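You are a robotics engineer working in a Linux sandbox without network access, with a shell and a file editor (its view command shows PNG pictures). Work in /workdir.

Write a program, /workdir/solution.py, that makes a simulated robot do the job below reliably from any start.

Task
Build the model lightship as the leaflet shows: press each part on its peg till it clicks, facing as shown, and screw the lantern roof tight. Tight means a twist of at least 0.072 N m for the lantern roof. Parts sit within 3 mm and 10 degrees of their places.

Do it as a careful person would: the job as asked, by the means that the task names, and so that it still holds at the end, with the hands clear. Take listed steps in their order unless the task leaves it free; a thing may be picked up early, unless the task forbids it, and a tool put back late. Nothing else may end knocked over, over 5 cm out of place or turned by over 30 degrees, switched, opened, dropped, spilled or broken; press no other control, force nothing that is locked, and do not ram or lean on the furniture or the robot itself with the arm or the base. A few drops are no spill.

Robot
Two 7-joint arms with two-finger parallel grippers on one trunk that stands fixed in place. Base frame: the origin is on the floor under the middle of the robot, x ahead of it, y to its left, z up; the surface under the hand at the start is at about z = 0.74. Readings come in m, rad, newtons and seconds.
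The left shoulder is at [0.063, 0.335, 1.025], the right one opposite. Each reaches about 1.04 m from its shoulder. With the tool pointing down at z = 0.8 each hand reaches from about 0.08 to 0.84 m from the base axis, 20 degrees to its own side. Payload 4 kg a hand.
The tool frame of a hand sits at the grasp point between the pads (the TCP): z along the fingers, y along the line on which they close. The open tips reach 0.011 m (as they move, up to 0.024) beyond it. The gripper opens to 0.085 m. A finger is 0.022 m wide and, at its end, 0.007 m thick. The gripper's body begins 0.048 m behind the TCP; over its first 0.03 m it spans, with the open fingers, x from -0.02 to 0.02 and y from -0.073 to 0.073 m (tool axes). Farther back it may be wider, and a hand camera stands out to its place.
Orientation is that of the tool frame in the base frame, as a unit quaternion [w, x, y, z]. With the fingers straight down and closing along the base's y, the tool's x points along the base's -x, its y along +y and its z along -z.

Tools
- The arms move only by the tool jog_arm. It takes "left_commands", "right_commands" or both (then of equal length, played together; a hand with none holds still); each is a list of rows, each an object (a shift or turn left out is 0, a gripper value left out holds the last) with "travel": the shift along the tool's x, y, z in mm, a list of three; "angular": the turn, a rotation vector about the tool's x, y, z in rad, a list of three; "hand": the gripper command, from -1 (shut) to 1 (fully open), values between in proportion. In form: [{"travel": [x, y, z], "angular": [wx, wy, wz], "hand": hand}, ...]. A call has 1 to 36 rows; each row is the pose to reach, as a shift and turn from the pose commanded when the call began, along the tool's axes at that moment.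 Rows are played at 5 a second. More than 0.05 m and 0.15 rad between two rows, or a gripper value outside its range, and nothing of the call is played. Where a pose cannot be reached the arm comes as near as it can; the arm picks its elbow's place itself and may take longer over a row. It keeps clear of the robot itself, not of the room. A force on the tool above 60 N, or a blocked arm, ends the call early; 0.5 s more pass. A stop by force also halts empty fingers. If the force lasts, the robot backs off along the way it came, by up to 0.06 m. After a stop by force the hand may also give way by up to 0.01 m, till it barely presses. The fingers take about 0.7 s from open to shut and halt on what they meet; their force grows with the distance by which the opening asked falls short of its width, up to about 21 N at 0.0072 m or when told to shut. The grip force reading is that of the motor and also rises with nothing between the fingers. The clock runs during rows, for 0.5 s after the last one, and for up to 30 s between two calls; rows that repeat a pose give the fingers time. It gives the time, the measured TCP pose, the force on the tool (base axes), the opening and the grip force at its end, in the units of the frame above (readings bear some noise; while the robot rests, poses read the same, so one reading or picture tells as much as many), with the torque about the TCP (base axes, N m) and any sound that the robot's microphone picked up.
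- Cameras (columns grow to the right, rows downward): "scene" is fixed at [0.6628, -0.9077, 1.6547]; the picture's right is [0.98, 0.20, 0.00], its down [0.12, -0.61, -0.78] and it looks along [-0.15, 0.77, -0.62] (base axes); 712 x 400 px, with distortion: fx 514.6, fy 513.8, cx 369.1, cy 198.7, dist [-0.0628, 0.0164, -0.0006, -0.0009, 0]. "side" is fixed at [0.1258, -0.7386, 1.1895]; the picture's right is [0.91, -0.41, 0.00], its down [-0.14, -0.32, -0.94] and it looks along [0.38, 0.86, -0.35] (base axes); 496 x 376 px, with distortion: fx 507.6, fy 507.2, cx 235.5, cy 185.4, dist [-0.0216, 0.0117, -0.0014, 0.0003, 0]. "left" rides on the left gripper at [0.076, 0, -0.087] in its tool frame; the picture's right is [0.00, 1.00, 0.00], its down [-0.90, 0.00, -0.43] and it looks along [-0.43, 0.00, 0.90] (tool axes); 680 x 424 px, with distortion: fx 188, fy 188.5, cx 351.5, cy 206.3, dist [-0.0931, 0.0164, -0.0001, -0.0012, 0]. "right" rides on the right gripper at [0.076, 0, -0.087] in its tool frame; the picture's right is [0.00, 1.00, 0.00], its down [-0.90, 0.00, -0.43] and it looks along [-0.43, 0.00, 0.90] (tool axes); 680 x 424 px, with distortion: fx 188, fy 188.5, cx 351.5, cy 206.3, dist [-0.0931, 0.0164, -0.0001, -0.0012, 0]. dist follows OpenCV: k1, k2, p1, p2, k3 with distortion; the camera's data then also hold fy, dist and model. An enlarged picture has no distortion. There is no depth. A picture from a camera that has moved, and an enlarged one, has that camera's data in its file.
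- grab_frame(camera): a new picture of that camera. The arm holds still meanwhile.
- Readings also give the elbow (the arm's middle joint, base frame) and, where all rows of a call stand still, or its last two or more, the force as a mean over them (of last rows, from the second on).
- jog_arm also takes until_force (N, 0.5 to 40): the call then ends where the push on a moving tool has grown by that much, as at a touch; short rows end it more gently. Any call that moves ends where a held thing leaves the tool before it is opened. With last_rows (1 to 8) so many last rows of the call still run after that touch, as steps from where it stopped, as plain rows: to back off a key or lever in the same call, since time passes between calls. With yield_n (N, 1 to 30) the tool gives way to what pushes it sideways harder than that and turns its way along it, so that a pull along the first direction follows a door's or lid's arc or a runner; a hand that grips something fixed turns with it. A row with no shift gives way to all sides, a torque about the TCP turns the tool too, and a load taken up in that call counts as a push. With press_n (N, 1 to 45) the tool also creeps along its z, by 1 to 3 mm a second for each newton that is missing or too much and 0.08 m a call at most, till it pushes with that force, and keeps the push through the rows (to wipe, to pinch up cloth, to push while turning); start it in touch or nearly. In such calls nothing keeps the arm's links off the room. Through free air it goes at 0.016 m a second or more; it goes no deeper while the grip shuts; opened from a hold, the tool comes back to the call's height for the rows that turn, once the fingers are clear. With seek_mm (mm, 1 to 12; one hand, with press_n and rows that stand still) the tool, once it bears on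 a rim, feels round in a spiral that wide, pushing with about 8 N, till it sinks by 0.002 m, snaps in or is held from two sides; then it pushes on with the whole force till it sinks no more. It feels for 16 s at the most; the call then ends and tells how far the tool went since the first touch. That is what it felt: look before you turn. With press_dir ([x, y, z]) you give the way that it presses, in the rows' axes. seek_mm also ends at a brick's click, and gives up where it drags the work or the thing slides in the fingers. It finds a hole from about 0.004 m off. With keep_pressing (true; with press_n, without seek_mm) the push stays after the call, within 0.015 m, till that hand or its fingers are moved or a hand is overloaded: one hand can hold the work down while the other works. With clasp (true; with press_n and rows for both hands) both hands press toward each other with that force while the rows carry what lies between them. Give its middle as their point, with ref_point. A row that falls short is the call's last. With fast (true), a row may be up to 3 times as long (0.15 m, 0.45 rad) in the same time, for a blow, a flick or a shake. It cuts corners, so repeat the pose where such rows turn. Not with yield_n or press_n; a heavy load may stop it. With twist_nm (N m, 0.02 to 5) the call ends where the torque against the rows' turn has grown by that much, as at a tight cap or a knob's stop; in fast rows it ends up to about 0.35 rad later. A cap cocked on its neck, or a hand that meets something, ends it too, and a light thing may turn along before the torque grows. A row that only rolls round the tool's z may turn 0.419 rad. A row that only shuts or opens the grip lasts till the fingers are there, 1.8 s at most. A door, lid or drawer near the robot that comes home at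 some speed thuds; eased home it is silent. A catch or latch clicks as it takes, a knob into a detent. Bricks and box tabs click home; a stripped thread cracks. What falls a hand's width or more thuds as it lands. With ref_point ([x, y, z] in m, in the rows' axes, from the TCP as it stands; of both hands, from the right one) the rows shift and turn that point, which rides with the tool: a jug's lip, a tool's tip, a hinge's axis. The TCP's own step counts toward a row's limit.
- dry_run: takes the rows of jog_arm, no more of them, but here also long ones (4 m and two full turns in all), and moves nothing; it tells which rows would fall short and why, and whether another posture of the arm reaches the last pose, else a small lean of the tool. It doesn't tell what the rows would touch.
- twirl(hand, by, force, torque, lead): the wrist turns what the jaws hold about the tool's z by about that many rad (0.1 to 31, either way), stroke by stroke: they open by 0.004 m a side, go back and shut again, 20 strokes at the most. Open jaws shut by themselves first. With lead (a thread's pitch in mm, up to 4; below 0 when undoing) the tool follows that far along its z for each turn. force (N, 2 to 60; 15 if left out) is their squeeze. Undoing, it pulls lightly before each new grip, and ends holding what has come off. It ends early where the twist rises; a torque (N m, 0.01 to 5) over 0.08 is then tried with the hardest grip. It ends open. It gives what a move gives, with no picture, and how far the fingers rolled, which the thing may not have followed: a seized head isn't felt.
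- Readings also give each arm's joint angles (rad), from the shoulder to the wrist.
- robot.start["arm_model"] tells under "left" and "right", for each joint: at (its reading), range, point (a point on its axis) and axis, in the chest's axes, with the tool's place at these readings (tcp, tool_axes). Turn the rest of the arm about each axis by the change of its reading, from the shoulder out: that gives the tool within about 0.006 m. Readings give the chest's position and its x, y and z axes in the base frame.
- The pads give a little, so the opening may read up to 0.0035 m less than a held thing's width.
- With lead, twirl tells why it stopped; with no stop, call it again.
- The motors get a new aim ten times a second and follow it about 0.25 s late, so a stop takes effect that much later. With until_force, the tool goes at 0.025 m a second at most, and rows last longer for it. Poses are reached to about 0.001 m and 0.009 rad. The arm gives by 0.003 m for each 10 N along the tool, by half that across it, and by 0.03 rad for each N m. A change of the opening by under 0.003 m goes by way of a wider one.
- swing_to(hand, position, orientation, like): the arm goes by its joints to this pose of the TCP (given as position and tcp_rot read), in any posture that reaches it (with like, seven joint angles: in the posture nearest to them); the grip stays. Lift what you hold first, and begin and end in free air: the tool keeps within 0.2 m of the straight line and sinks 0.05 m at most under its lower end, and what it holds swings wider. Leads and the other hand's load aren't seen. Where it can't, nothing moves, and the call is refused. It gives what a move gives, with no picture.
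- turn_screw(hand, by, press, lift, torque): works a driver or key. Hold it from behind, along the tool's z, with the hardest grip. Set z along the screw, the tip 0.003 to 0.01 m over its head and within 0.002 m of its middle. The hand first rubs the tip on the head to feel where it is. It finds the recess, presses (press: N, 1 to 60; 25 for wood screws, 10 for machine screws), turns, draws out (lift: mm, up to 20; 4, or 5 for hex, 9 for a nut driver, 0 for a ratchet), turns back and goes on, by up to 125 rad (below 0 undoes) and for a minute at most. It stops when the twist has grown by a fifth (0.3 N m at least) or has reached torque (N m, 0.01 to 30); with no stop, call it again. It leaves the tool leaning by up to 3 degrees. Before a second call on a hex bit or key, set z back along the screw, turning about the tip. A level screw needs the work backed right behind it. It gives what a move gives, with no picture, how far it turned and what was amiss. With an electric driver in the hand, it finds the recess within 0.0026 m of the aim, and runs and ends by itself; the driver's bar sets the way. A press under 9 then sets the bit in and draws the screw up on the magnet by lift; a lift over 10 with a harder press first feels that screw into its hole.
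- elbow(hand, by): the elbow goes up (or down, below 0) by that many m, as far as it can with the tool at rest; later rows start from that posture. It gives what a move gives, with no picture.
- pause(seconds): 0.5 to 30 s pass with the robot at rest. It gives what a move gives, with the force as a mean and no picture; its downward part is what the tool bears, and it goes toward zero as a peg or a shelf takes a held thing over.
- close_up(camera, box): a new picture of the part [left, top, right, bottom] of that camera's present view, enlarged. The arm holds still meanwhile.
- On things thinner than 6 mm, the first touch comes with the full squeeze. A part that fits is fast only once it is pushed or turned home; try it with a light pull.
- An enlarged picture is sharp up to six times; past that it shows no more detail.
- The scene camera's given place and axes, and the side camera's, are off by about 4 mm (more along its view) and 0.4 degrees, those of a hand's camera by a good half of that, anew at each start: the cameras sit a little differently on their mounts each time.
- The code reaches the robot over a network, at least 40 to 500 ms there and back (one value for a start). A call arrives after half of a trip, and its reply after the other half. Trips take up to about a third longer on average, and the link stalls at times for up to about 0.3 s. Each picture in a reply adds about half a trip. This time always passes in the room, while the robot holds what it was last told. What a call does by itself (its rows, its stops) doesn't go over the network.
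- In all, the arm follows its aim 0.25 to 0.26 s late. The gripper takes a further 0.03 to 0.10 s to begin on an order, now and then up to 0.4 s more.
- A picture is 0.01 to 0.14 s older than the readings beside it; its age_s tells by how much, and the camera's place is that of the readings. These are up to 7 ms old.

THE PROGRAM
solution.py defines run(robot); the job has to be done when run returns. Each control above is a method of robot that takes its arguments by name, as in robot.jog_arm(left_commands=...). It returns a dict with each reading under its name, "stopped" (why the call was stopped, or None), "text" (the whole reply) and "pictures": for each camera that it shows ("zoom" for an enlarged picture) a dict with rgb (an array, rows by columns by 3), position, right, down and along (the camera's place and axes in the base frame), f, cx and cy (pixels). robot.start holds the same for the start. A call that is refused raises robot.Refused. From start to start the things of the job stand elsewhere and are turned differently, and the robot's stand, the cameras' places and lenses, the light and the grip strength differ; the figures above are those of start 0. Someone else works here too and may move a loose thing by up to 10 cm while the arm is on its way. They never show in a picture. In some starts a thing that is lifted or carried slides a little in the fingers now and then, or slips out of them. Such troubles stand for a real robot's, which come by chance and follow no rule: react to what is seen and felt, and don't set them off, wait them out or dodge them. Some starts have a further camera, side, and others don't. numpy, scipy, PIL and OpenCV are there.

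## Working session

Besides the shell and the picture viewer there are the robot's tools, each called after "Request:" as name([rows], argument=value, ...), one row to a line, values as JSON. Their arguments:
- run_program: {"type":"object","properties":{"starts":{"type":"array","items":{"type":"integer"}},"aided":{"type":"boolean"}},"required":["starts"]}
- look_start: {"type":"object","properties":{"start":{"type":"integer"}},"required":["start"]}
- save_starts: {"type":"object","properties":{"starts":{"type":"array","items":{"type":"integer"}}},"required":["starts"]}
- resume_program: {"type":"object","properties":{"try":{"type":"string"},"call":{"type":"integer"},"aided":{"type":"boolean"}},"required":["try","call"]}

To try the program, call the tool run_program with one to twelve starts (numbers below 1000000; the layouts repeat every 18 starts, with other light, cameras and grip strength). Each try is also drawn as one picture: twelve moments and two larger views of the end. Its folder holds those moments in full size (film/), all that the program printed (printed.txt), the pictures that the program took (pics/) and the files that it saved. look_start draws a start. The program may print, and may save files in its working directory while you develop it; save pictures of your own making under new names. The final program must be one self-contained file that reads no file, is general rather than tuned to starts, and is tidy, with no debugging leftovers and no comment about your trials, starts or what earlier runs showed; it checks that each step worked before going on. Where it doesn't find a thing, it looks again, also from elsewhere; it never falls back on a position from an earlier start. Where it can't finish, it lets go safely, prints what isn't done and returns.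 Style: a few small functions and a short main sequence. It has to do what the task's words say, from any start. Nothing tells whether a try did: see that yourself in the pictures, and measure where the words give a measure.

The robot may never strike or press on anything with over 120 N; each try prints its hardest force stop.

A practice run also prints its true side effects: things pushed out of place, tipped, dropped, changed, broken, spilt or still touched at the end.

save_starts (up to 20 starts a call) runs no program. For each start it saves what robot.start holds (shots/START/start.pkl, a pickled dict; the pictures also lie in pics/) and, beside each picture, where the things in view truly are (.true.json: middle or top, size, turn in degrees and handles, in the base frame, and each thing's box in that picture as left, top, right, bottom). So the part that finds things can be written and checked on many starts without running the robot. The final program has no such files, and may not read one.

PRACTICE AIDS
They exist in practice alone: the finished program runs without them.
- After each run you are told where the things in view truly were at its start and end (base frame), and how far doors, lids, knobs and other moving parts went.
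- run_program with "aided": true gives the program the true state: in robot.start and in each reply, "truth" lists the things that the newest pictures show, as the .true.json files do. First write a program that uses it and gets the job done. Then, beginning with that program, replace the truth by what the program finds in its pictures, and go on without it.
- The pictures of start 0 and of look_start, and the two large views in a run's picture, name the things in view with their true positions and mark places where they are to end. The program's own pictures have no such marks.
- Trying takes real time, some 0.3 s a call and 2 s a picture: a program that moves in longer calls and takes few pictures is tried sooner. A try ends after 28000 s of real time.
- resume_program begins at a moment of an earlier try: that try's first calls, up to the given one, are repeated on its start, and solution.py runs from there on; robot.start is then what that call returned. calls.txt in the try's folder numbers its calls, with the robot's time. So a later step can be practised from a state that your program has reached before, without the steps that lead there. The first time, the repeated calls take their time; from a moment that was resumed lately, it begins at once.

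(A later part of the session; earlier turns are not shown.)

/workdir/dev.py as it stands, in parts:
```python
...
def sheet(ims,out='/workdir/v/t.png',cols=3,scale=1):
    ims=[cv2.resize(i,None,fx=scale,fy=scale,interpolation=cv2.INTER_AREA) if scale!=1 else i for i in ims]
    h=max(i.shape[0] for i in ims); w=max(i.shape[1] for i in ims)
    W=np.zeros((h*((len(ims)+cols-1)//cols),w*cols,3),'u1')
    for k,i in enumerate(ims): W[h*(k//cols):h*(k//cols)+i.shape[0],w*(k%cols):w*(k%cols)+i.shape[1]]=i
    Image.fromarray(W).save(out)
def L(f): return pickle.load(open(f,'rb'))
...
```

Request:
run_program(starts=[0,1,2,3,4,5,6,7,8], aided=true)

```text
start 0: the program ran to its end; ended at 67 s after 48 calls; force stops 0; side effects: none; picture: runs/011_start0/film.png
truly, at the start (base frame, m): lightship hull middle [0.554, 0.11, 0.771], turned -88.0 degrees; railed gallery middle [0.716, -0.142, 0.746], turned -119.0 degrees; beacon lens middle [0.488, -0.234, 0.749], turned -159.0 degrees; lantern sleeve middle [0.403, 0.023, 0.753], turned -96.0 degrees; deckhouse middle [0.414, 0.181, 0.755], turned -28.0 degrees; windlass middle [0.548, 0.436, 0.75], turned -2.0 degrees; lifeboat middle [0.332, -0.018, 0.747], turned 72.0 degrees; lifeboat middle [0.361, 0.369, 0.747], turned 50.0 degrees; ventilator middle [0.298, 0.302, 0.757], turned -33.0 degrees; ventilator middle [0.381, -0.02, 0.757], turned -178.0 degrees; wheelhouse middle [0.394, -0.075, 0.751], turned -42.0 degrees; ship funnel middle [0.438, 0.379, 0.761], turned -124.0 degrees; fog horn middle [0.494, 0.464, 0.757], turned -177.0 degrees; light tower middle [0.412, 0.26, 0.793], turned -27.0 degrees; lantern roof middle [0.297, 0.114, 0.752], turned 37.0 degrees; mast middle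 [0.493, -0.19, 0.8], turned -90.0 degrees
truly, at the end (base frame, m): lightship hull middle [0.554, 0.11, 0.771], turned -88.0 degrees; railed gallery middle [0.716, -0.142, 0.746], turned -119.0 degrees; beacon lens middle [0.488, -0.234, 0.749], turned -159.0 degrees; lantern sleeve middle [0.403, 0.023, 0.753], turned -96.0 degrees; deckhouse middle [0.414, 0.181, 0.755], turned -28.0 degrees; windlass middle [0.548, 0.436, 0.75], turned -2.0 degrees; lifeboat middle [0.332, -0.018, 0.747], turned 72.0 degrees; lifeboat middle [0.361, 0.369, 0.747], turned 50.0 degrees; ventilator middle [0.298, 0.302, 0.757], turned -33.0 degrees; ventilator middle [0.381, -0.02, 0.757], turned -178.0 degrees; wheelhouse middle [0.394, -0.075, 0.751], turned -42.0 degrees; ship funnel middle [0.438, 0.379, 0.761], turned -124.0 degrees; fog horn middle [0.494, 0.464, 0.757], turned -177.0 degrees; light tower middle [0.412, 0.26, 0.793], turned -27.0 degrees; lantern roof middle [0.297, 0.114, 0.752], turned 37.0 degrees; mast middle [0.493, -0.19, 0.8], turned -90.0 degrees
True 67.4 [0.36 0.32 0.31 0.31 0.31 0.31 0.19 0.2  0.25 0.32 0.16 0.15 0.31 0.24]

start 1: the program ran to its end; ended at 79 s after 48 calls; force stops 0; side effects: none; picture: runs/011_start1/film.png
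truly, at the start (base frame, m): lightship hull middle [0.506, 0.009, 0.771], turned -91.0 degrees; railed gallery middle [0.387, 0.014, 0.746], turned -141.0 degrees; beacon lens middle [0.353, -0.069, 0.749], turned -125.0 degrees; lantern sleeve middle [0.371, -0.23, 0.753], turned 70.0 degrees; deckhouse middle [0.641, 0.393, 0.755], turned 129.0 degrees; windlass middle [0.577, 0.295, 0.75], turned 60.0 degrees; lifeboat middle [0.302, 0.401, 0.747], turned 4.0 degrees; lifeboat middle [0.322, 0.205, 0.747], turned 165.0 degrees; ventilator middle [0.455, 0.257, 0.757], turned 59.0 degrees; ventilator middle [0.299, -0.032, 0.757], turned 87.0 degrees; wheelhouse middle [0.467, 0.315, 0.751], turned 54.0 degrees; ship funnel middle [0.399, 0.157, 0.761], turned -141.0 degrees; fog horn middle [0.351, 0.256, 0.757], turned -52.0 degrees; light tower middle [0.35, 0.077, 0.793], turned 88.0 degrees; lantern roof middle [0.608, -0.197, 0.752], turned -1.0 degrees; mast middle [0.443, -0.24, 0.8], turned -90.0 degrees
truly, at the end (base frame, m): lightship hull middle [0.506, 0.009, 0.771], turned -91.0 degrees; railed gallery middle [0.387, 0.014, 0.746], turned -141.0 degrees; beacon lens middle [0.353, -0.069, 0.749], turned -125.0 degrees; lantern sleeve middle [0.371, -0.23, 0.753], turned 70.0 degrees; deckhouse middle [0.641, 0.393, 0.755], turned 129.0 degrees; windlass middle [0.577, 0.295, 0.75], turned 60.0 degrees; lifeboat middle [0.302, 0.401, 0.747], turned 4.0 degrees; lifeboat middle [0.322, 0.205, 0.747], turned 165.0 degrees; ventilator middle [0.455, 0.257, 0.757], turned 59.0 degrees; ventilator middle [0.299, -0.032, 0.757], turned 87.0 degrees; wheelhouse middle [0.467, 0.315, 0.751], turned 54.0 degrees; ship funnel middle [0.399, 0.157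, 0.761], turned -141.0 degrees; fog horn middle [0.351, 0.256, 0.757], turned -52.0 degrees; light tower middle [0.35, 0.077, 0.793], turned 88.0 degrees; lantern roof middle [0.608, -0.197, 0.752], turned -1.0 degrees; mast middle [0.443, -0.24, 0.8], turned -90.0 degrees
True 79.2 [0.34 0.34 0.33 0.33 0.33 0.33 0.21 0.23 0.27 0.33 0.15 0.14 0.3  0.24]

start 2: the program ran to its end; ended at 90 s after 48 calls; force stops 0; side effects: none; picture: runs/011_start2/film.png
truly, at the start (base frame, m): lightship hull middle [0.49, 0.03, 0.771], turned -90.0 degrees; railed gallery middle [0.369, -0.199, 0.746], turned -164.0 degrees; beacon lens middle [0.285, -0.26, 0.749], turned -18.0 degrees; lantern sleeve middle [0.632, -0.231, 0.753], turned 11.0 degrees; deckhouse middle [0.347, 0.13, 0.755], turned 180.0 degrees; windlass middle [0.328, 0.318, 0.75], turned 22.0 degrees; lifeboat middle [0.536, 0.282, 0.747], turned 114.0 degrees; lifeboat middle [0.346, 0.219, 0.747], turned -65.0 degrees; ventilator middle [0.313, -0.093, 0.757], turned -148.0 degrees; ventilator middle [0.349, -0.081, 0.757], turned 119.0 degrees; wheelhouse middle [0.405, 0.411, 0.751], turned 174.0 degrees; ship funnel middle [0.265, 0.199, 0.761], turned -21.0 degrees; fog horn middle [0.595, 0.338, 0.757], turned -64.0 degrees; light tower middle [0.319, -0.003, 0.793], turned -88.0 degrees; lantern roof middle [0.522, -0.293, 0.752], turned 56.0 degrees; mast middle [0.443, -0.24, 0.8], turned -90.0 degrees
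truly, at the end (base frame, m): lightship hull middle [0.49, 0.03, 0.771], turned -90.0 degrees; railed gallery middle [0.369, -0.199, 0.746], turned -164.0 degrees; beacon lens middle [0.285, -0.26, 0.749], turned -18.0 degrees; lantern sleeve middle [0.632, -0.231, 0.753], turned 11.0 degrees; deckhouse middle [0.347, 0.13, 0.755], turned 180.0 degrees; windlass middle [0.328, 0.318, 0.75], turned 22.0 degrees; lifeboat middle [0.536, 0.282, 0.747], turned 114.0 degrees; lifeboat middle [0.346, 0.219, 0.747], turned -65.0 degrees; ventilator middle [0.313, -0.093, 0.757], turned -148.0 degrees; ventilator middle [0.349, -0.081, 0.757], turned 119.0 degrees; wheelhouse middle [0.405, 0.411, 0.751], turned 174.0 degrees; ship funnel middle [0.265, 0.199, 0.761], turned -21.0 degrees; fog horn middle [0.595, 0.338, 0.757], turned -64.0 degrees; light tower middle [0.319, -0.003, 0.793], turned -88.0 degrees; lantern roof middle [0.522, -0.293, 0.752], turned 56.0 degrees; mast middle [0.443, -0.24, 0.8], turned -90.0 degrees
True 89.4 [0.31 0.35 0.36 0.36 0.36 0.36 0.23 0.26 0.28 0.33 0.18 0.18 0.35 0.27]

start 3: the program ran to its end; ended at 67 s after 44 calls; force stops 0; side effects: none; picture: runs/011_start3/film.png
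truly, at the start (base frame, m): lightship hull middle [0.685, 0.033, 0.771], turned -91.0 degrees; railed gallery middle [0.47, -0.008, 0.746], turned 67.0 degrees; beacon lens middle [0.584, -0.122, 0.749], turned -41.0 degrees; lantern sleeve middle [0.432, -0.092, 0.753], turned 161.0 degrees; deckhouse middle [0.55, 0.118, 0.755], turned -86.0 degrees; windlass middle [0.653, 0.272, 0.75], turned 4.0 degrees; lifeboat middle [0.471, 0.411, 0.747], turned -33.0 degrees; lifeboat middle [0.633, 0.327, 0.747], turned 43.0 degrees; ventilator middle [0.456, 0.355, 0.757], turned -64.0 degrees; ventilator middle [0.577, -0.061, 0.757], turned 45.0 degrees; wheelhouse middle [0.579, 0.014, 0.751], turned 12.0 degrees; ship funnel middle [0.561, 0.237, 0.761], turned 75.0 degrees; fog horn middle [0.698, 0.363, 0.757], turned -78.0 degrees; light tower middle [0.552, 0.323, 0.793], turned 100.0 degrees; lantern roof middle [0.49, -0.213, 0.752], turned 137.0 degrees; mast middle [0.643, -0.24, 0.8], turned -90.0 degrees
truly, at the end (base frame, m): lightship hull middle [0.685, 0.033, 0.771], turned -91.0 degrees; railed gallery middle [0.47, -0.008, 0.746], turned 67.0 degrees; beacon lens middle [0.584, -0.122, 0.749], turned -41.0 degrees; lantern sleeve middle [0.432, -0.092, 0.753], turned 161.0 degrees; deckhouse middle [0.55, 0.118, 0.755], turned -86.0 degrees; windlass middle [0.653, 0.272, 0.75], turned 4.0 degrees; lifeboat middle [0.471, 0.411, 0.747], turned -33.0 degrees; lifeboat middle [0.633, 0.327, 0.747], turned 43.0 degrees; ventilator middle [0.456, 0.355, 0.757], turned -64.0 degrees; ventilator middle [0.577, -0.061, 0.757], turned 45.0 degrees; wheelhouse middle [0.579, 0.014, 0.751], turned 12.0 degrees; ship funnel middle [0.561, 0.237,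 0.761], turned 75.0 degrees; fog horn middle [0.698, 0.363, 0.757], turned -78.0 degrees; light tower middle [0.552, 0.323, 0.793], turned 100.0 degrees; lantern roof middle [0.49, -0.213, 0.752], turned 137.0 degrees; mast middle [0.643, -0.24, 0.8], turned -90.0 degrees
True 66.6 [0.32 0.35 0.36 0.36 0.36 0.36 0.23 0.25 0.28 0.33 0.16 0.17 0.32 0.26]

start 4: the program ran to its end; ended at 69 s after 48 calls; force stops 0; side effects: none; picture: runs/011_start4/film.png
truly, at the start (base frame, m): lightship hull middle [0.522, 0.056, 0.771], turned -90.0 degrees; railed gallery middle [0.345, -0.2, 0.746], turned 52.0 degrees; beacon lens middle [0.38, 0.088, 0.749], turned -174.0 degrees; lantern sleeve middle [0.419, -0.106, 0.753], turned -58.0 degrees; deckhouse middle [0.366, 0.391, 0.755], turned -105.0 degrees; windlass middle [0.54, 0.394, 0.75], turned 166.0 degrees; lifeboat middle [0.313, -0.034, 0.747], turned -135.0 degrees; lifeboat middle [0.649, 0.327, 0.747], turned -24.0 degrees; ventilator middle [0.355, 0.26, 0.757], turned 111.0 degrees; ventilator middle [0.531, 0.316, 0.757], turned -19.0 degrees; wheelhouse middle [0.329, 0.086, 0.751], turned -61.0 degrees; ship funnel middle [0.388, 0.149, 0.761], turned -48.0 degrees; fog horn middle [0.403, 0.298, 0.757], turned 155.0 degrees; light tower middle [0.32, 0.308, 0.793], turned -42.0 degrees; lantern roof middle [0.361, -0.099, 0.752], turned 167.0 degrees; mast middle [0.493, -0.19, 0.8], turned -90.0 degrees
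truly, at the end (base frame, m): lightship hull middle [0.522, 0.056, 0.771], turned -90.0 degrees; railed gallery middle [0.345, -0.2, 0.746], turned 52.0 degrees; beacon lens middle [0.38, 0.088, 0.749], turned -174.0 degrees; lantern sleeve middle [0.419, -0.106, 0.753], turned -58.0 degrees; deckhouse middle [0.366, 0.391, 0.755], turned -105.0 degrees; windlass middle [0.54, 0.394, 0.75], turned 166.0 degrees; lifeboat middle [0.313, -0.034, 0.747], turned -135.0 degrees; lifeboat middle [0.649, 0.327, 0.747], turned -24.0 degrees; ventilator middle [0.355, 0.26, 0.757], turned 111.0 degrees; ventilator middle [0.531, 0.316, 0.757], turned -19.0 degrees; wheelhouse middle [0.329, 0.086, 0.751], turned -61.0 degrees; ship funnel middle [0.388, 0.149, 0.761], turned -48.0 degrees; fog horn middle [0.403, 0.298, 0.757], turned 155.0 degrees; light tower middle [0.32, 0.308, 0.793], turned -42.0 degrees; lantern roof middle [0.361, -0.099, 0.752], turned 167.0 degrees; mast middle [0.493, -0.19, 0.8], turned -90.0 degrees
True 68.7 [0.34 0.33 0.33 0.33 0.33 0.33 0.21 0.23 0.27 0.33 0.17 0.16 0.32 0.26]

start 5: the program ran to its end; ended at 72 s after 48 calls; force stops 0; side effects: none; picture: runs/011_start5/film.png
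truly, at the start (base frame, m): lightship hull middle [0.605, 0.036, 0.771], turned -88.0 degrees; railed gallery middle [0.487, -0.175, 0.746], turned 86.0 degrees; beacon lens middle [0.411, -0.078, 0.749], turned -163.0 degrees; lantern sleeve middle [0.592, -0.306, 0.753], turned 50.0 degrees; deckhouse middle [0.455, 0.171, 0.755], turned 159.0 degrees; windlass middle [0.469, 0.233, 0.75], turned -66.0 degrees; lifeboat middle [0.587, 0.4, 0.747], turned 56.0 degrees; lifeboat middle [0.63, 0.325, 0.747], turned 84.0 degrees; ventilator middle [0.34, 0.259, 0.757], turned -138.0 degrees; ventilator middle [0.486, 0.003, 0.757], turned -53.0 degrees; wheelhouse middle [0.42, 0.072, 0.751], turned 117.0 degrees; ship funnel middle [0.76, 0.291, 0.761], turned 54.0 degrees; fog horn middle [0.363, 0.198, 0.757], turned -136.0 degrees; light tower middle [0.336, 0.095, 0.793], turned 108.0 degrees; lantern roof middle [0.352, -0.214, 0.752], turned 9.0 degrees; mast middle [0.543, -0.24, 0.8], turned -90.0 degrees
truly, at the end (base frame, m): lightship hull middle [0.605, 0.036, 0.771], turned -88.0 degrees; railed gallery middle [0.487, -0.175, 0.746], turned 86.0 degrees; beacon lens middle [0.411, -0.078, 0.749], turned -163.0 degrees; lantern sleeve middle [0.592, -0.306, 0.753], turned 50.0 degrees; deckhouse middle [0.455, 0.171, 0.755], turned 159.0 degrees; windlass middle [0.469, 0.233, 0.75], turned -66.0 degrees; lifeboat middle [0.587, 0.4, 0.747], turned 56.0 degrees; lifeboat middle [0.63, 0.325, 0.747], turned 84.0 degrees; ventilator middle [0.34, 0.259, 0.757], turned -138.0 degrees; ventilator middle [0.486, 0.003, 0.757], turned -53.0 degrees; wheelhouse middle [0.42, 0.072, 0.751], turned 117.0 degrees; ship funnel middle [0.76, 0.291, 0.761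], turned 54.0 degrees; fog horn middle [0.363, 0.198, 0.757], turned -136.0 degrees; light tower middle [0.336, 0.095, 0.793], turned 108.0 degrees; lantern roof middle [0.352, -0.214, 0.752], turned 9.0 degrees; mast middle [0.543, -0.24, 0.8], turned -90.0 degrees
True 72.0 [0.37 0.32 0.3  0.3  0.3  0.3  0.19 0.2  0.24 0.33 0.12 0.12 0.27 0.2 ]

start 6: the program ran to its end; ended at 84 s after 46 calls; force stops 0; side effects: none; picture: runs/011_start6/film.png
truly, at the start (base frame, m): lightship hull middle [0.681, 0.028, 0.771], turned -87.0 degrees; railed gallery middle [0.548, -0.04, 0.746], turned 175.0 degrees; beacon lens middle [0.587, -0.258, 0.749], turned 109.0 degrees; lantern sleeve middle [0.428, -0.075, 0.753], turned -102.0 degrees; deckhouse middle [0.523, 0.055, 0.755], turned -97.0 degrees; windlass middle [0.905, 0.32, 0.75], turned 8.0 degrees; lifeboat middle [0.555, 0.247, 0.747], turned -103.0 degrees; lifeboat middle [0.493, 0.408, 0.747], turned 76.0 degrees; ventilator middle [0.437, 0.003, 0.757], turned -46.0 degrees; ventilator middle [0.727, 0.284, 0.757], turned -59.0 degrees; wheelhouse middle [0.705, 0.394, 0.751], turned 10.0 degrees; ship funnel middle [0.535, 0.158, 0.761], turned -138.0 degrees; fog horn middle [0.654, 0.333, 0.757], turned -9.0 degrees; light tower middle [0.446, 0.248, 0.793], turned -143.0 degrees; lantern roof middle [0.512, -0.172, 0.752], turned -80.0 degrees; mast middle [0.643, -0.24, 0.8], turned -90.0 degrees
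truly, at the end (base frame, m): lightship hull middle [0.681, 0.028, 0.771], turned -87.0 degrees; railed gallery middle [0.548, -0.04, 0.746], turned 175.0 degrees; beacon lens middle [0.587, -0.258, 0.749], turned 109.0 degrees; lantern sleeve middle [0.428, -0.075, 0.753], turned -102.0 degrees; deckhouse middle [0.523, 0.055, 0.755], turned -97.0 degrees; windlass middle [0.905, 0.32, 0.75], turned 8.0 degrees; lifeboat middle [0.555, 0.247, 0.747], turned -103.0 degrees; lifeboat middle [0.493, 0.408, 0.747], turned 76.0 degrees; ventilator middle [0.437, 0.003, 0.757], turned -46.0 degrees; ventilator middle [0.727, 0.284, 0.757], turned -59.0 degrees; wheelhouse middle [0.705, 0.394, 0.751], turned 10.0 degrees; ship funnel middle [0.535, 0.158, 0.761], turned -138.0 degrees; fog horn middle [0.654, 0.333, 0.757], turned -9.0 degrees; light tower middle [0.446, 0.248, 0.793], turned -143.0 degrees; lantern roof middle [0.512, -0.172, 0.752], turned -80.0 degrees; mast middle [0.643, -0.24, 0.8], turned -90.0 degrees
True 84.1 [0.31 0.35 0.36 0.36 0.35 0.35 0.23 0.25 0.28 0.33 0.15 0.17 0.32 0.26]

start 7: the program ran to its end; ended at 81 s after 48 calls; force stops 0; side effects: none; picture: runs/011_start7/film.png
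truly, at the start (base frame, m): lightship hull middle [0.579, 0.039, 0.771], turned -91.0 degrees; railed gallery middle [0.767, -0.266, 0.746], turned 155.0 degrees; beacon lens middle [0.451, -0.007, 0.749], turned 131.0 degrees; lantern sleeve middle [0.347, 0.027, 0.753], turned 11.0 degrees; deckhouse middle [0.445, 0.393, 0.755], turned 102.0 degrees; windlass middle [0.631, 0.376, 0.75], turned 145.0 degrees; lifeboat middle [0.386, 0.223, 0.747], turned -166.0 degrees; lifeboat middle [0.348, 0.387, 0.747], turned 116.0 degrees; ventilator middle [0.421, -0.059, 0.757], turned -18.0 degrees; ventilator middle [0.449, 0.183, 0.757], turned -153.0 degrees; wheelhouse middle [0.647, 0.428, 0.751], turned 151.0 degrees; ship funnel middle [0.539, 0.312, 0.761], turned 26.0 degrees; fog horn middle [0.392, 0.161, 0.757], turned 164.0 degrees; light tower middle [0.4, -0.304, 0.793], turned -114.0 degrees; lantern roof middle [0.381, -0.131, 0.752], turned 68.0 degrees; mast middle [0.543, -0.24, 0.8], turned -90.0 degrees
truly, at the end (base frame, m): lightship hull middle [0.579, 0.039, 0.771], turned -91.0 degrees; railed gallery middle [0.767, -0.266, 0.746], turned 155.0 degrees; beacon lens middle [0.451, -0.007, 0.749], turned 131.0 degrees; lantern sleeve middle [0.347, 0.027, 0.753], turned 11.0 degrees; deckhouse middle [0.445, 0.393, 0.755], turned 102.0 degrees; windlass middle [0.631, 0.376, 0.75], turned 145.0 degrees; lifeboat middle [0.386, 0.223, 0.747], turned -166.0 degrees; lifeboat middle [0.348, 0.387, 0.747], turned 116.0 degrees; ventilator middle [0.421, -0.059, 0.757], turned -18.0 degrees; ventilator middle [0.449, 0.183, 0.757], turned -153.0 degrees; wheelhouse middle [0.647, 0.428, 0.751], turned 151.0 degrees; ship funnel middle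 [0.539, 0.312, 0.761], turned 26.0 degrees; fog horn middle [0.392, 0.161, 0.757], turned 164.0 degrees; light tower middle [0.4, -0.304, 0.793], turned -114.0 degrees; lantern roof middle [0.381, -0.131, 0.752], turned 68.0 degrees; mast middle [0.543, -0.24, 0.8], turned -90.0 degrees
True 80.8 [0.35 0.33 0.32 0.32 0.32 0.32 0.2  0.21 0.25 0.32 0.14 0.13 0.29 0.22]

start 8: the program ran to its end; ended at 80 s after 48 calls; force stops 0; side effects: none; picture: runs/011_start8/film.png
truly, at the start (base frame, m): lightship hull middle [0.543, 0.003, 0.771], turned -93.0 degrees; railed gallery middle [0.692, -0.282, 0.746], turned 2.0 degrees; beacon lens middle [0.43, -0.092, 0.749], turned 4.0 degrees; lantern sleeve middle [0.289, -0.117, 0.753], turned -51.0 degrees; deckhouse middle [0.383, 0.128, 0.755], turned 68.0 degrees; windlass middle [0.459, 0.245, 0.75], turned -135.0 degrees; lifeboat middle [0.599, 0.254, 0.747], turned 48.0 degrees; lifeboat middle [0.416, 0.359, 0.747], turned 11.0 degrees; ventilator middle [0.347, -0.04, 0.757], turned 113.0 degrees; ventilator middle [0.435, 0.201, 0.757], turned 83.0 degrees; wheelhouse middle [0.432, -0.027, 0.751], turned -170.0 degrees; ship funnel middle [0.364, 0.048, 0.761], turned -39.0 degrees; fog horn middle [0.613, 0.314, 0.757], turned 26.0 degrees; light tower middle [0.329, 0.221, 0.793], turned -100.0 degrees; lantern roof middle [0.308, 0.148, 0.752], turned 146.0 degrees; mast middle [0.493, -0.24, 0.8], turned -90.0 degrees
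truly, at the end (base frame, m): lightship hull middle [0.543, 0.003, 0.771], turned -93.0 degrees; railed gallery middle [0.692, -0.282, 0.746], turned 2.0 degrees; beacon lens middle [0.43, -0.092, 0.749], turned 4.0 degrees; lantern sleeve middle [0.289, -0.117, 0.753], turned -51.0 degrees; deckhouse middle [0.383, 0.128, 0.755], turned 68.0 degrees; windlass middle [0.459, 0.245, 0.75], turned -135.0 degrees; lifeboat middle [0.599, 0.254, 0.747], turned 48.0 degrees; lifeboat middle [0.416, 0.359, 0.747], turned 11.0 degrees; ventilator middle [0.347, -0.04, 0.757], turned 113.0 degrees; ventilator middle [0.435, 0.201, 0.757], turned 83.0 degrees; wheelhouse middle [0.432, -0.027, 0.751], turned -170.0 degrees; ship funnel middle [0.364, 0.048, 0.761], turned -39.0 degrees; fog horn middle [0.613, 0.314, 0.757], turned 26.0 degrees; light tower middle [0.329, 0.221, 0.793], turned -100.0 degrees; lantern roof middle [0.308, 0.148, 0.752], turned 146.0 degrees; mast middle [0.493, -0.24, 0.8], turned -90.0 degrees
True 80.0 [0.32 0.34 0.35 0.35 0.35 0.35 0.22 0.24 0.28 0.32 0.15 0.15 0.32 0.25]
```

Request:
run_program(starts=[9,10,11,12,13,14,15,16,17], aided=true)

```text
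start 9: the program ran to its end; ended at 76 s after 48 calls; force stops 0; side effects: none; picture: runs/012_start9/film.png
truly, at the start (base frame, m): lightship hull middle [0.583, 0.006, 0.771], turned -94.0 degrees; railed gallery middle [0.377, 0.12, 0.746], turned 178.0 degrees; beacon lens middle [0.422, -0.307, 0.749], turned -157.0 degrees; lantern sleeve middle [0.468, 0.062, 0.753], turned -173.0 degrees; deckhouse middle [0.484, 0.418, 0.755], turned 144.0 degrees; windlass middle [0.416, 0.224, 0.75], turned 56.0 degrees; lifeboat middle [0.45, 0.158, 0.747], turned -165.0 degrees; lifeboat middle [0.514, 0.331, 0.747], turned -158.0 degrees; ventilator middle [0.459, -0.168, 0.757], turned -7.0 degrees; ventilator middle [0.337, 0.32, 0.757], turned -54.0 degrees; wheelhouse middle [0.429, 0.272, 0.751], turned -172.0 degrees; ship funnel middle [0.346, 0.258, 0.761], turned -57.0 degrees; fog horn middle [0.461, 0.34, 0.757], turned -107.0 degrees; light tower middle [0.426, 0.007, 0.793], turned -150.0 degrees; lantern roof middle [0.463, -0.059, 0.752], turned 136.0 degrees; mast middle [0.543, -0.24, 0.8], turned -90.0 degrees
truly, at the end (base frame, m): lightship hull middle [0.583, 0.006, 0.771], turned -94.0 degrees; railed gallery middle [0.377, 0.12, 0.746], turned 178.0 degrees; beacon lens middle [0.422, -0.307, 0.749], turned -157.0 degrees; lantern sleeve middle [0.468, 0.062, 0.753], turned -173.0 degrees; deckhouse middle [0.484, 0.418, 0.755], turned 144.0 degrees; windlass middle [0.416, 0.224, 0.75], turned 56.0 degrees; lifeboat middle [0.45, 0.158, 0.747], turned -165.0 degrees; lifeboat middle [0.514, 0.331, 0.747], turned -158.0 degrees; ventilator middle [0.459, -0.168, 0.757], turned -7.0 degrees; ventilator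 middle [0.337, 0.32, 0.757], turned -54.0 degrees; wheelhouse middle [0.429, 0.272, 0.751], turned -172.0 degrees; ship funnel middle [0.346, 0.258, 0.761], turned -57.0 degrees; fog horn middle [0.461, 0.34, 0.757], turned -107.0 degrees; light tower middle [0.426, 0.007, 0.793], turned -150.0 degrees; lantern roof middle [0.463, -0.059, 0.752], turned 136.0 degrees; mast middle [0.543, -0.24, 0.8], turned -90.0 degrees
True 75.6 [0.36 0.32 0.31 0.31 0.31 0.31 0.19 0.2  0.25 0.32 0.11 0.11 0.27 0.19]

start 10: the program ran to its end; ended at 72 s after 48 calls; force stops 0; side effects: none; picture: runs/012_start10/film.png
truly, at the start (base frame, m): lightship hull middle [0.471, 0.099, 0.771], turned -90.0 degrees; railed gallery middle [0.343, -0.103, 0.746], turned -27.0 degrees; beacon lens middle [0.353, -0.174, 0.749], turned 73.0 degrees; lantern sleeve middle [0.339, 0.205, 0.753], turned -22.0 degrees; deckhouse middle [0.558, 0.382, 0.755], turned 6.0 degrees; windlass middle [0.412, 0.449, 0.75], turned -88.0 degrees; lifeboat middle [0.254, -0.005, 0.747], turned 119.0 degrees; lifeboat middle [0.326, 0.35, 0.747], turned -69.0 degrees; ventilator middle [0.276, 0.06, 0.757], turned -95.0 degrees; ventilator middle [0.241, 0.41, 0.757], turned -57.0 degrees; wheelhouse middle [0.261, 0.28, 0.751], turned -125.0 degrees; ship funnel middle [0.584, 0.213, 0.761], turned -99.0 degrees; fog horn middle [0.467, 0.349, 0.757], turned 135.0 degrees; light tower middle [0.352, 0.106, 0.793], turned -115.0 degrees; lantern roof middle [0.3, -0.177, 0.752], turned -104.0 degrees; mast middle [0.443, -0.19, 0.8], turned -90.0 degrees
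truly, at the end (base frame, m): lightship hull middle [0.471, 0.099, 0.771], turned -90.0 degrees; railed gallery middle [0.343, -0.103, 0.746], turned -27.0 degrees; beacon lens middle [0.353, -0.174, 0.749], turned 73.0 degrees; lantern sleeve middle [0.339, 0.205, 0.753], turned -22.0 degrees; deckhouse middle [0.558, 0.382, 0.755], turned 6.0 degrees; windlass middle [0.412, 0.449, 0.75], turned -88.0 degrees; lifeboat middle [0.254, -0.005, 0.747], turned 119.0 degrees; lifeboat middle [0.326, 0.35, 0.747], turned -69.0 degrees; ventilator middle [0.276, 0.06, 0.757], turned -95.0 degrees; ventilator middle [0.241, 0.41, 0.757], turned -57.0 degrees; wheelhouse middle [0.261, 0.28, 0.751], turned -125.0 degrees; ship funnel middle [0.584, 0.213, 0.761], turned -99.0 degrees; fog horn middle [0.467, 0.349, 0.757], turned 135.0 degrees; light tower middle [0.352, 0.106, 0.793], turned -115.0 degrees; lantern roof middle [0.3, -0.177, 0.752], turned -104.0 degrees; mast middle [0.443, -0.19, 0.8], turned -90.0 degrees
True 71.5 [0.34 0.33 0.33 0.33 0.33 0.33 0.21 0.23 0.27 0.33 0.2  0.19 0.34 0.28]

start 11: the program ran to its end; ended at 74 s after 48 calls; force stops 0; side effects: none; picture: runs/012_start11/film.png
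truly, at the start (base frame, m): lightship hull middle [0.499, 0.021, 0.771], turned -92.0 degrees; railed gallery middle [0.343, 0.203, 0.746], turned 93.0 degrees; beacon lens middle [0.258, -0.258, 0.749], turned -127.0 degrees; lantern sleeve middle [0.379, -0.321, 0.753], turned -105.0 degrees; deckhouse middle [0.322, 0.36, 0.755], turned 140.0 degrees; windlass middle [0.487, 0.351, 0.75], turned -123.0 degrees; lifeboat middle [0.288, -0.129, 0.747], turned 78.0 degrees; lifeboat middle [0.266, -0.028, 0.747], turned -126.0 degrees; ventilator middle [0.331, -0.197, 0.757], turned 160.0 degrees; ventilator middle [0.554, 0.282, 0.757], turned -13.0 degrees; wheelhouse middle [0.327, 0.003, 0.751], turned -35.0 degrees; ship funnel middle [0.391, 0.036, 0.761], turned 162.0 degrees; fog horn middle [0.556, 0.353, 0.757], turned -62.0 degrees; light tower middle [0.337, -0.087, 0.793], turned -110.0 degrees; lantern roof middle [0.288, -0.205, 0.752], turned -75.0 degrees; mast middle [0.443, -0.24, 0.8], turned -90.0 degrees
truly, at the end (base frame, m): lightship hull middle [0.499, 0.021, 0.771], turned -92.0 degrees; railed gallery middle [0.343, 0.203, 0.746], turned 93.0 degrees; beacon lens middle [0.258, -0.258, 0.749], turned -127.0 degrees; lantern sleeve middle [0.379, -0.321, 0.753], turned -105.0 degrees; deckhouse middle [0.322, 0.36, 0.755], turned 140.0 degrees; windlass middle [0.487, 0.351, 0.75], turned -123.0 degrees; lifeboat middle [0.288, -0.129, 0.747], turned 78.0 degrees; lifeboat middle [0.266, -0.028, 0.747], turned -126.0 degrees; ventilator middle [0.331, -0.197, 0.757], turned 160.0 degrees; ventilator middle [0.554, 0.282, 0.757], turned -13.0 degrees; wheelhouse middle [0.327, 0.003, 0.751], turned -35.0 degrees; ship funnel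 middle [0.391, 0.036, 0.761], turned 162.0 degrees; fog horn middle [0.556, 0.353, 0.757], turned -62.0 degrees; light tower middle [0.337, -0.087, 0.793], turned -110.0 degrees; lantern roof middle [0.288, -0.205, 0.752], turned -75.0 degrees; mast middle [0.443, -0.24, 0.8], turned -90.0 degrees
True 74.1 [0.34 0.33 0.34 0.34 0.33 0.33 0.21 0.23 0.27 0.32 0.16 0.15 0.31 0.25]

start 12: the program ran to its end; ended at 71 s after 48 calls; force stops 0; side effects: none; picture: runs/012_start12/film.png
truly, at the start (base frame, m): lightship hull middle [0.487, 0.072, 0.771], turned -89.0 degrees; railed gallery middle [0.308, -0.176, 0.746], turned 55.0 degrees; beacon lens middle [0.345, -0.034, 0.749], turned 133.0 degrees; lantern sleeve middle [0.375, 0.029, 0.753], turned -115.0 degrees; deckhouse middle [0.49, 0.447, 0.755], turned -83.0 degrees; windlass middle [0.285, 0.415, 0.75], turned -15.0 degrees; lifeboat middle [0.249, 0.254, 0.747], turned -138.0 degrees; lifeboat middle [0.31, 0.09, 0.747], turned 120.0 degrees; ventilator middle [0.377, 0.414, 0.757], turned 66.0 degrees; ventilator middle [0.234, 0.348, 0.757], turned -148.0 degrees; wheelhouse middle [0.324, 0.246, 0.751], turned -161.0 degrees; ship funnel middle [0.324, 0.339, 0.761], turned -53.0 degrees; fog horn middle [0.334, 0.292, 0.757], turned -8.0 degrees; light tower middle [0.379, 0.109, 0.793], turned 107.0 degrees; lantern roof middle [0.294, -0.009, 0.752], turned 115.0 degrees; mast middle [0.443, -0.19, 0.8], turned -90.0 degrees
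truly, at the end (base frame, m): lightship hull middle [0.487, 0.072, 0.771], turned -89.0 degrees; railed gallery middle [0.308, -0.176, 0.746], turned 55.0 degrees; beacon lens middle [0.345, -0.034, 0.749], turned 133.0 degrees; lantern sleeve middle [0.375, 0.029, 0.753], turned -115.0 degrees; deckhouse middle [0.49, 0.447, 0.755], turned -83.0 degrees; windlass middle [0.285, 0.415, 0.75], turned -15.0 degrees; lifeboat middle [0.249, 0.254, 0.747], turned -138.0 degrees; lifeboat middle [0.31, 0.09, 0.747], turned 120.0 degrees; ventilator middle [0.377, 0.414, 0.757], turned 66.0 degrees; ventilator middle [0.234, 0.348, 0.757], turned -148.0 degrees; wheelhouse middle [0.324, 0.246, 0.751], turned -161.0 degrees; ship funnel middle [0.324, 0.339, 0.761], turned -53.0 degrees; fog horn middle [0.334, 0.292, 0.757], turned -8.0 degrees; light tower middle [0.379, 0.109, 0.793], turned 107.0 degrees; lantern roof middle [0.294, -0.009, 0.752], turned 115.0 degrees; mast middle [0.443, -0.19, 0.8], turned -90.0 degrees
True 70.9 [0.36 0.32 0.31 0.31 0.31 0.31 0.19 0.2  0.24 0.32 0.15 0.15 0.3  0.24]

start 13: the program ran to its end; ended at 68 s after 48 calls; force stops 0; side effects: none; picture: runs/012_start13/film.png
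truly, at the start (base frame, m): lightship hull middle [0.587, 0.098, 0.771], turned -92.0 degrees; railed gallery middle [0.374, -0.031, 0.746], turned -161.0 degrees; beacon lens middle [0.375, 0.219, 0.749], turned -116.0 degrees; lantern sleeve middle [0.364, -0.196, 0.753], turned 10.0 degrees; deckhouse middle [0.453, 0.191, 0.755], turned -101.0 degrees; windlass middle [0.691, 0.243, 0.75], turned 41.0 degrees; lifeboat middle [0.432, 0.335, 0.747], turned -45.0 degrees; lifeboat middle [0.607, 0.446, 0.747], turned -167.0 degrees; ventilator middle [0.36, 0.175, 0.757], turned -7.0 degrees; ventilator middle [0.632, 0.381, 0.757], turned -151.0 degrees; wheelhouse middle [0.54, 0.358, 0.751], turned -36.0 degrees; ship funnel middle [0.407, 0.273, 0.761], turned 26.0 degrees; fog horn middle [0.513, 0.473, 0.757], turned 63.0 degrees; light tower middle [0.442, -0.091, 0.793], turned 174.0 degrees; lantern roof middle [0.445, 0.099, 0.752], turned -56.0 degrees; mast middle [0.543, -0.19, 0.8], turned -90.0 degrees
truly, at the end (base frame, m): lightship hull middle [0.587, 0.098, 0.771], turned -92.0 degrees; railed gallery middle [0.374, -0.031, 0.746], turned -161.0 degrees; beacon lens middle [0.375, 0.219, 0.749], turned -116.0 degrees; lantern sleeve middle [0.364, -0.196, 0.753], turned 10.0 degrees; deckhouse middle [0.453, 0.191, 0.755], turned -101.0 degrees; windlass middle [0.691, 0.243, 0.75], turned 41.0 degrees; lifeboat middle [0.432, 0.335, 0.747], turned -45.0 degrees; lifeboat middle [0.607, 0.446, 0.747], turned -167.0 degrees; ventilator middle [0.36, 0.175, 0.757], turned -7.0 degrees; ventilator middle [0.632, 0.381, 0.757], turned -151.0 degrees; wheelhouse middle [0.54, 0.358, 0.751], turned -36.0 degrees; ship funnel middle [0.407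, 0.273, 0.761], turned 26.0 degrees; fog horn middle [0.513, 0.473, 0.757], turned 63.0 degrees; light tower middle [0.442, -0.091, 0.793], turned 174.0 degrees; lantern roof middle [0.445, 0.099, 0.752], turned -56.0 degrees; mast middle [0.543, -0.19, 0.8], turned -90.0 degrees
True 68.4 [0.35 0.33 0.32 0.32 0.32 0.32 0.2  0.21 0.25 0.32 0.17 0.16 0.32 0.24]

start 14: the program ran to its end; ended at 76 s after 48 calls; force stops 0; side effects: none; picture: runs/012_start14/film.png
truly, at the start (base frame, m): lightship hull middle [0.507, 0.128, 0.771], turned -90.0 degrees; railed gallery middle [0.389, 0.051, 0.746], turned -92.0 degrees; beacon lens middle [0.297, 0.186, 0.749], turned 43.0 degrees; lantern sleeve middle [0.351, -0.1, 0.753], turned -164.0 degrees; deckhouse middle [0.576, 0.415, 0.755], turned -135.0 degrees; windlass middle [0.394, 0.418, 0.75], turned 174.0 degrees; lifeboat middle [0.29, 0.333, 0.747], turned 53.0 degrees; lifeboat middle [0.455, 0.445, 0.747], turned 23.0 degrees; ventilator middle [0.356, -0.025, 0.757], turned 148.0 degrees; ventilator middle [0.226, 0.354, 0.757], turned 51.0 degrees; wheelhouse middle [0.265, 0.049, 0.751], turned -55.0 degrees; ship funnel middle [0.346, 0.351, 0.761], turned -178.0 degrees; fog horn middle [0.367, 0.128, 0.757], turned 147.0 degrees; light tower middle [0.375, 0.244, 0.793], turned 82.0 degrees; lantern roof middle [0.327, -0.196, 0.752], turned 11.0 degrees; mast middle [0.443, -0.14, 0.8], turned -90.0 degrees
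truly, at the end (base frame, m): lightship hull middle [0.507, 0.128, 0.771], turned -90.0 degrees; railed gallery middle [0.389, 0.051, 0.746], turned -92.0 degrees; beacon lens middle [0.297, 0.186, 0.749], turned 43.0 degrees; lantern sleeve middle [0.351, -0.1, 0.753], turned -164.0 degrees; deckhouse middle [0.576, 0.415, 0.755], turned -135.0 degrees; windlass middle [0.394, 0.418, 0.75], turned 174.0 degrees; lifeboat middle [0.29, 0.333, 0.747], turned 53.0 degrees; lifeboat middle [0.455, 0.445, 0.747], turned 23.0 degrees; ventilator middle [0.356, -0.025, 0.757], turned 148.0 degrees; ventilator middle [0.226, 0.354, 0.757], turned 51.0 degrees; wheelhouse middle [0.265, 0.049, 0.751], turned -55.0 degrees; ship funnel middle [0.346, 0.351, 0.761], turned -178.0 degrees; fog horn middle [0.367, 0.128, 0.757], turned 147.0 degrees; light tower middle [0.375, 0.244, 0.793], turned 82.0 degrees; lantern roof middle [0.327, -0.196, 0.752], turned 11.0 degrees; mast middle [0.443, -0.14, 0.8], turned -90.0 degrees
True 75.4 [0.32 0.34 0.35 0.35 0.35 0.35 0.22 0.25 0.28 0.33 0.22 0.22 0.37 0.31]

start 15: the program ran to its end; ended at 71 s after 48 calls; force stops 0; side effects: none; picture: runs/012_start15/film.png
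truly, at the start (base frame, m): lightship hull middle [0.557, 0.115, 0.771], turned -91.0 degrees; railed gallery middle [0.393, -0.108, 0.746], turned -84.0 degrees; beacon lens middle [0.373, 0.183, 0.749], turned -117.0 degrees; lantern sleeve middle [0.321, -0.094, 0.753], turned 51.0 degrees; deckhouse middle [0.705, 0.419, 0.755], turned 116.0 degrees; windlass middle [0.338, 0.349, 0.75], turned 66.0 degrees; lifeboat middle [0.409, 0.246, 0.747], turned 67.0 degrees; lifeboat middle [0.601, 0.419, 0.747], turned -150.0 degrees; ventilator middle [0.459, 0.044, 0.757], turned -178.0 degrees; ventilator middle [0.452, 0.002, 0.757], turned -23.0 degrees; wheelhouse middle [0.301, 0.155, 0.751], turned 146.0 degrees; ship funnel middle [0.439, 0.194, 0.761], turned -177.0 degrees; fog horn middle [0.453, 0.348, 0.757], turned -35.0 degrees; light tower middle [0.358, 0.419, 0.793], turned -108.0 degrees; lantern roof middle [0.399, -0.044, 0.752], turned -81.0 degrees; mast middle [0.493, -0.19, 0.8], turned -90.0 degrees
truly, at the end (base frame, m): lightship hull middle [0.557, 0.115, 0.771], turned -91.0 degrees; railed gallery middle [0.393, -0.108, 0.746], turned -84.0 degrees; beacon lens middle [0.373, 0.183, 0.749], turned -117.0 degrees; lantern sleeve middle [0.321, -0.094, 0.753], turned 51.0 degrees; deckhouse middle [0.705, 0.419, 0.755], turned 116.0 degrees; windlass middle [0.338, 0.349, 0.75], turned 66.0 degrees; lifeboat middle [0.409, 0.246, 0.747], turned 67.0 degrees; lifeboat middle [0.601, 0.419, 0.747], turned -150.0 degrees; ventilator middle [0.459, 0.044, 0.757], turned -178.0 degrees; ventilator middle [0.452, 0.002, 0.757], turned -23.0 degrees; wheelhouse middle [0.301, 0.155, 0.751], turned 146.0 degrees; ship funnel middle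 [0.439, 0.194, 0.761], turned -177.0 degrees; fog horn middle [0.453, 0.348, 0.757], turned -35.0 degrees; light tower middle [0.358, 0.419, 0.793], turned -108.0 degrees; lantern roof middle [0.399, -0.044, 0.752], turned -81.0 degrees; mast middle [0.493, -0.19, 0.8], turned -90.0 degrees
True 70.8 [0.36 0.32 0.3  0.3  0.31 0.31 0.19 0.2  0.25 0.32 0.17 0.15 0.31 0.24]

start 16: the program ran to its end; ended at 77 s after 48 calls; force stops 0; side effects: none; picture: runs/012_start16/film.png
truly, at the start (base frame, m): lightship hull middle [0.595, 0.005, 0.771], turned -90.0 degrees; railed gallery middle [0.477, -0.214, 0.746], turned 98.0 degrees; beacon lens middle [0.378, 0.08, 0.749], turned -64.0 degrees; lantern sleeve middle [0.709, -0.287, 0.753], turned 64.0 degrees; deckhouse middle [0.366, -0.048, 0.755], turned -88.0 degrees; windlass middle [0.44, 0.392, 0.75], turned -139.0 degrees; lifeboat middle [0.468, 0.111, 0.747], turned -63.0 degrees; lifeboat middle [0.434, 0.306, 0.747], turned 122.0 degrees; ventilator middle [0.369, -0.269, 0.757], turned 93.0 degrees; ventilator middle [0.418, 0.199, 0.757], turned 0.0 degrees; wheelhouse middle [0.554, 0.287, 0.751], turned -79.0 degrees; ship funnel middle [0.468, -0.084, 0.761], turned -92.0 degrees; fog horn middle [0.632, 0.28, 0.757], turned 2.0 degrees; light tower middle [0.388, 0.245, 0.793], turned -39.0 degrees; lantern roof middle [0.471, -0.019, 0.752], turned -29.0 degrees; mast middle [0.543, -0.24, 0.8], turned -90.0 degrees
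truly, at the end (base frame, m): lightship hull middle [0.595, 0.005, 0.771], turned -90.0 degrees; railed gallery middle [0.477, -0.214, 0.746], turned 98.0 degrees; beacon lens middle [0.378, 0.08, 0.749], turned -64.0 degrees; lantern sleeve middle [0.709, -0.287, 0.753], turned 64.0 degrees; deckhouse middle [0.366, -0.048, 0.755], turned -88.0 degrees; windlass middle [0.44, 0.392, 0.75], turned -139.0 degrees; lifeboat middle [0.468, 0.111, 0.747], turned -63.0 degrees; lifeboat middle [0.434, 0.306, 0.747], turned 122.0 degrees; ventilator middle [0.369, -0.269, 0.757], turned 93.0 degrees; ventilator middle [0.418, 0.199, 0.757], turned 0.0 degrees; wheelhouse middle [0.554, 0.287, 0.751], turned -79.0 degrees; ship funnel middle [0.468, -0.084, 0.761], turned -92.0 degrees; fog horn middle [0.632, 0.28, 0.757], turned 2.0 degrees; light tower middle [0.388, 0.245, 0.793], turned -39.0 degrees; lantern roof middle [0.471, -0.019, 0.752], turned -29.0 degrees; mast middle [0.543, -0.24, 0.8], turned -90.0 degrees
True 76.5 [0.32 0.34 0.35 0.35 0.35 0.35 0.22 0.24 0.28 0.33 0.15 0.15 0.32 0.25]

start 17: the program ran to its end; ended at 76 s after 48 calls; force stops 0; side effects: none; picture: runs/012_start17/film.png
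truly, at the start (base frame, m): lightship hull middle [0.54, 0.08, 0.771], turned -90.0 degrees; railed gallery middle [0.7, -0.188, 0.746], turned -149.0 degrees; beacon lens middle [0.291, -0.019, 0.749], turned -178.0 degrees; lantern sleeve middle [0.388, -0.15, 0.753], turned -18.0 degrees; deckhouse middle [0.4, 0.151, 0.755], turned 14.0 degrees; windlass middle [0.43, 0.351, 0.75], turned 97.0 degrees; lifeboat middle [0.53, 0.327, 0.747], turned -180.0 degrees; lifeboat middle [0.58, 0.416, 0.747], turned 120.0 degrees; ventilator middle [0.431, -0.244, 0.757], turned -85.0 degrees; ventilator middle [0.374, 0.071, 0.757], turned 79.0 degrees; wheelhouse middle [0.378, 0.284, 0.751], turned -102.0 degrees; ship funnel middle [0.299, 0.365, 0.761], turned -131.0 degrees; fog horn middle [0.313, 0.219, 0.757], turned -83.0 degrees; light tower middle [0.369, -0.003, 0.793], turned 82.0 degrees; lantern roof middle [0.364, -0.092, 0.752], turned 86.0 degrees; mast middle [0.493, -0.19, 0.8], turned -90.0 degrees
truly, at the end (base frame, m): lightship hull middle [0.54, 0.08, 0.771], turned -90.0 degrees; railed gallery middle [0.7, -0.188, 0.746], turned -149.0 degrees; beacon lens middle [0.291, -0.019, 0.749], turned -178.0 degrees; lantern sleeve middle [0.388, -0.15, 0.753], turned -18.0 degrees; deckhouse middle [0.4, 0.151, 0.755], turned 14.0 degrees; windlass middle [0.43, 0.351, 0.75], turned 97.0 degrees; lifeboat middle [0.53, 0.327, 0.747], turned -180.0 degrees; lifeboat middle [0.58, 0.416, 0.747], turned 120.0 degrees; ventilator middle [0.431, -0.244, 0.757], turned -85.0 degrees; ventilator middle [0.374, 0.071, 0.757], turned 79.0 degrees; wheelhouse middle [0.378, 0.284, 0.751], turned -102.0 degrees; ship funnel middle [0.299, 0.365,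 0.761], turned -131.0 degrees; fog horn middle [0.313, 0.219, 0.757], turned -83.0 degrees; light tower middle [0.369, -0.003, 0.793], turned 82.0 degrees; lantern roof middle [0.364, -0.092, 0.752], turned 86.0 degrees; mast middle [0.493, -0.19, 0.8], turned -90.0 degrees
True 75.9 [0.32 0.34 0.35 0.35 0.35 0.35 0.22 0.24 0.27 0.32 0.2  0.19 0.36 0.28]
```

```bash
cd /workdir && cat >> dev.py <<'E'
def D(s): return L(glob.glob(f'/workdir/runs/01[12]_start{s}/data.pkl')[0])
E
cat > tmp/l.py <<'E'
exec(open('dev.py').read())
ims=[]
for s in (0,2,6):
    d=D(s)['log']
    f=[e for e in d if e['tag']=='fingers']
    ims+=[f[1]['pic']['rgb'],f[2]['pic']['rgb'],[e for e in d if e['tag']=='survey'][3]['pic']['rgb']]
    print([e['opening'] for e in f],f[0]['pic']['rgb'].shape)
sheet(ims,scale=0.85)
E
python tmp/l.py
```

```text
[0.0854, 0.0854, 0.0852, 0.0852] (423, 680, 3)
[0.0851, 0.0851, 0.0851, 0.0851] (423, 680, 3)
[0.0853, 0.0853, 0.0851, 0.0851] (423, 680, 3)
```

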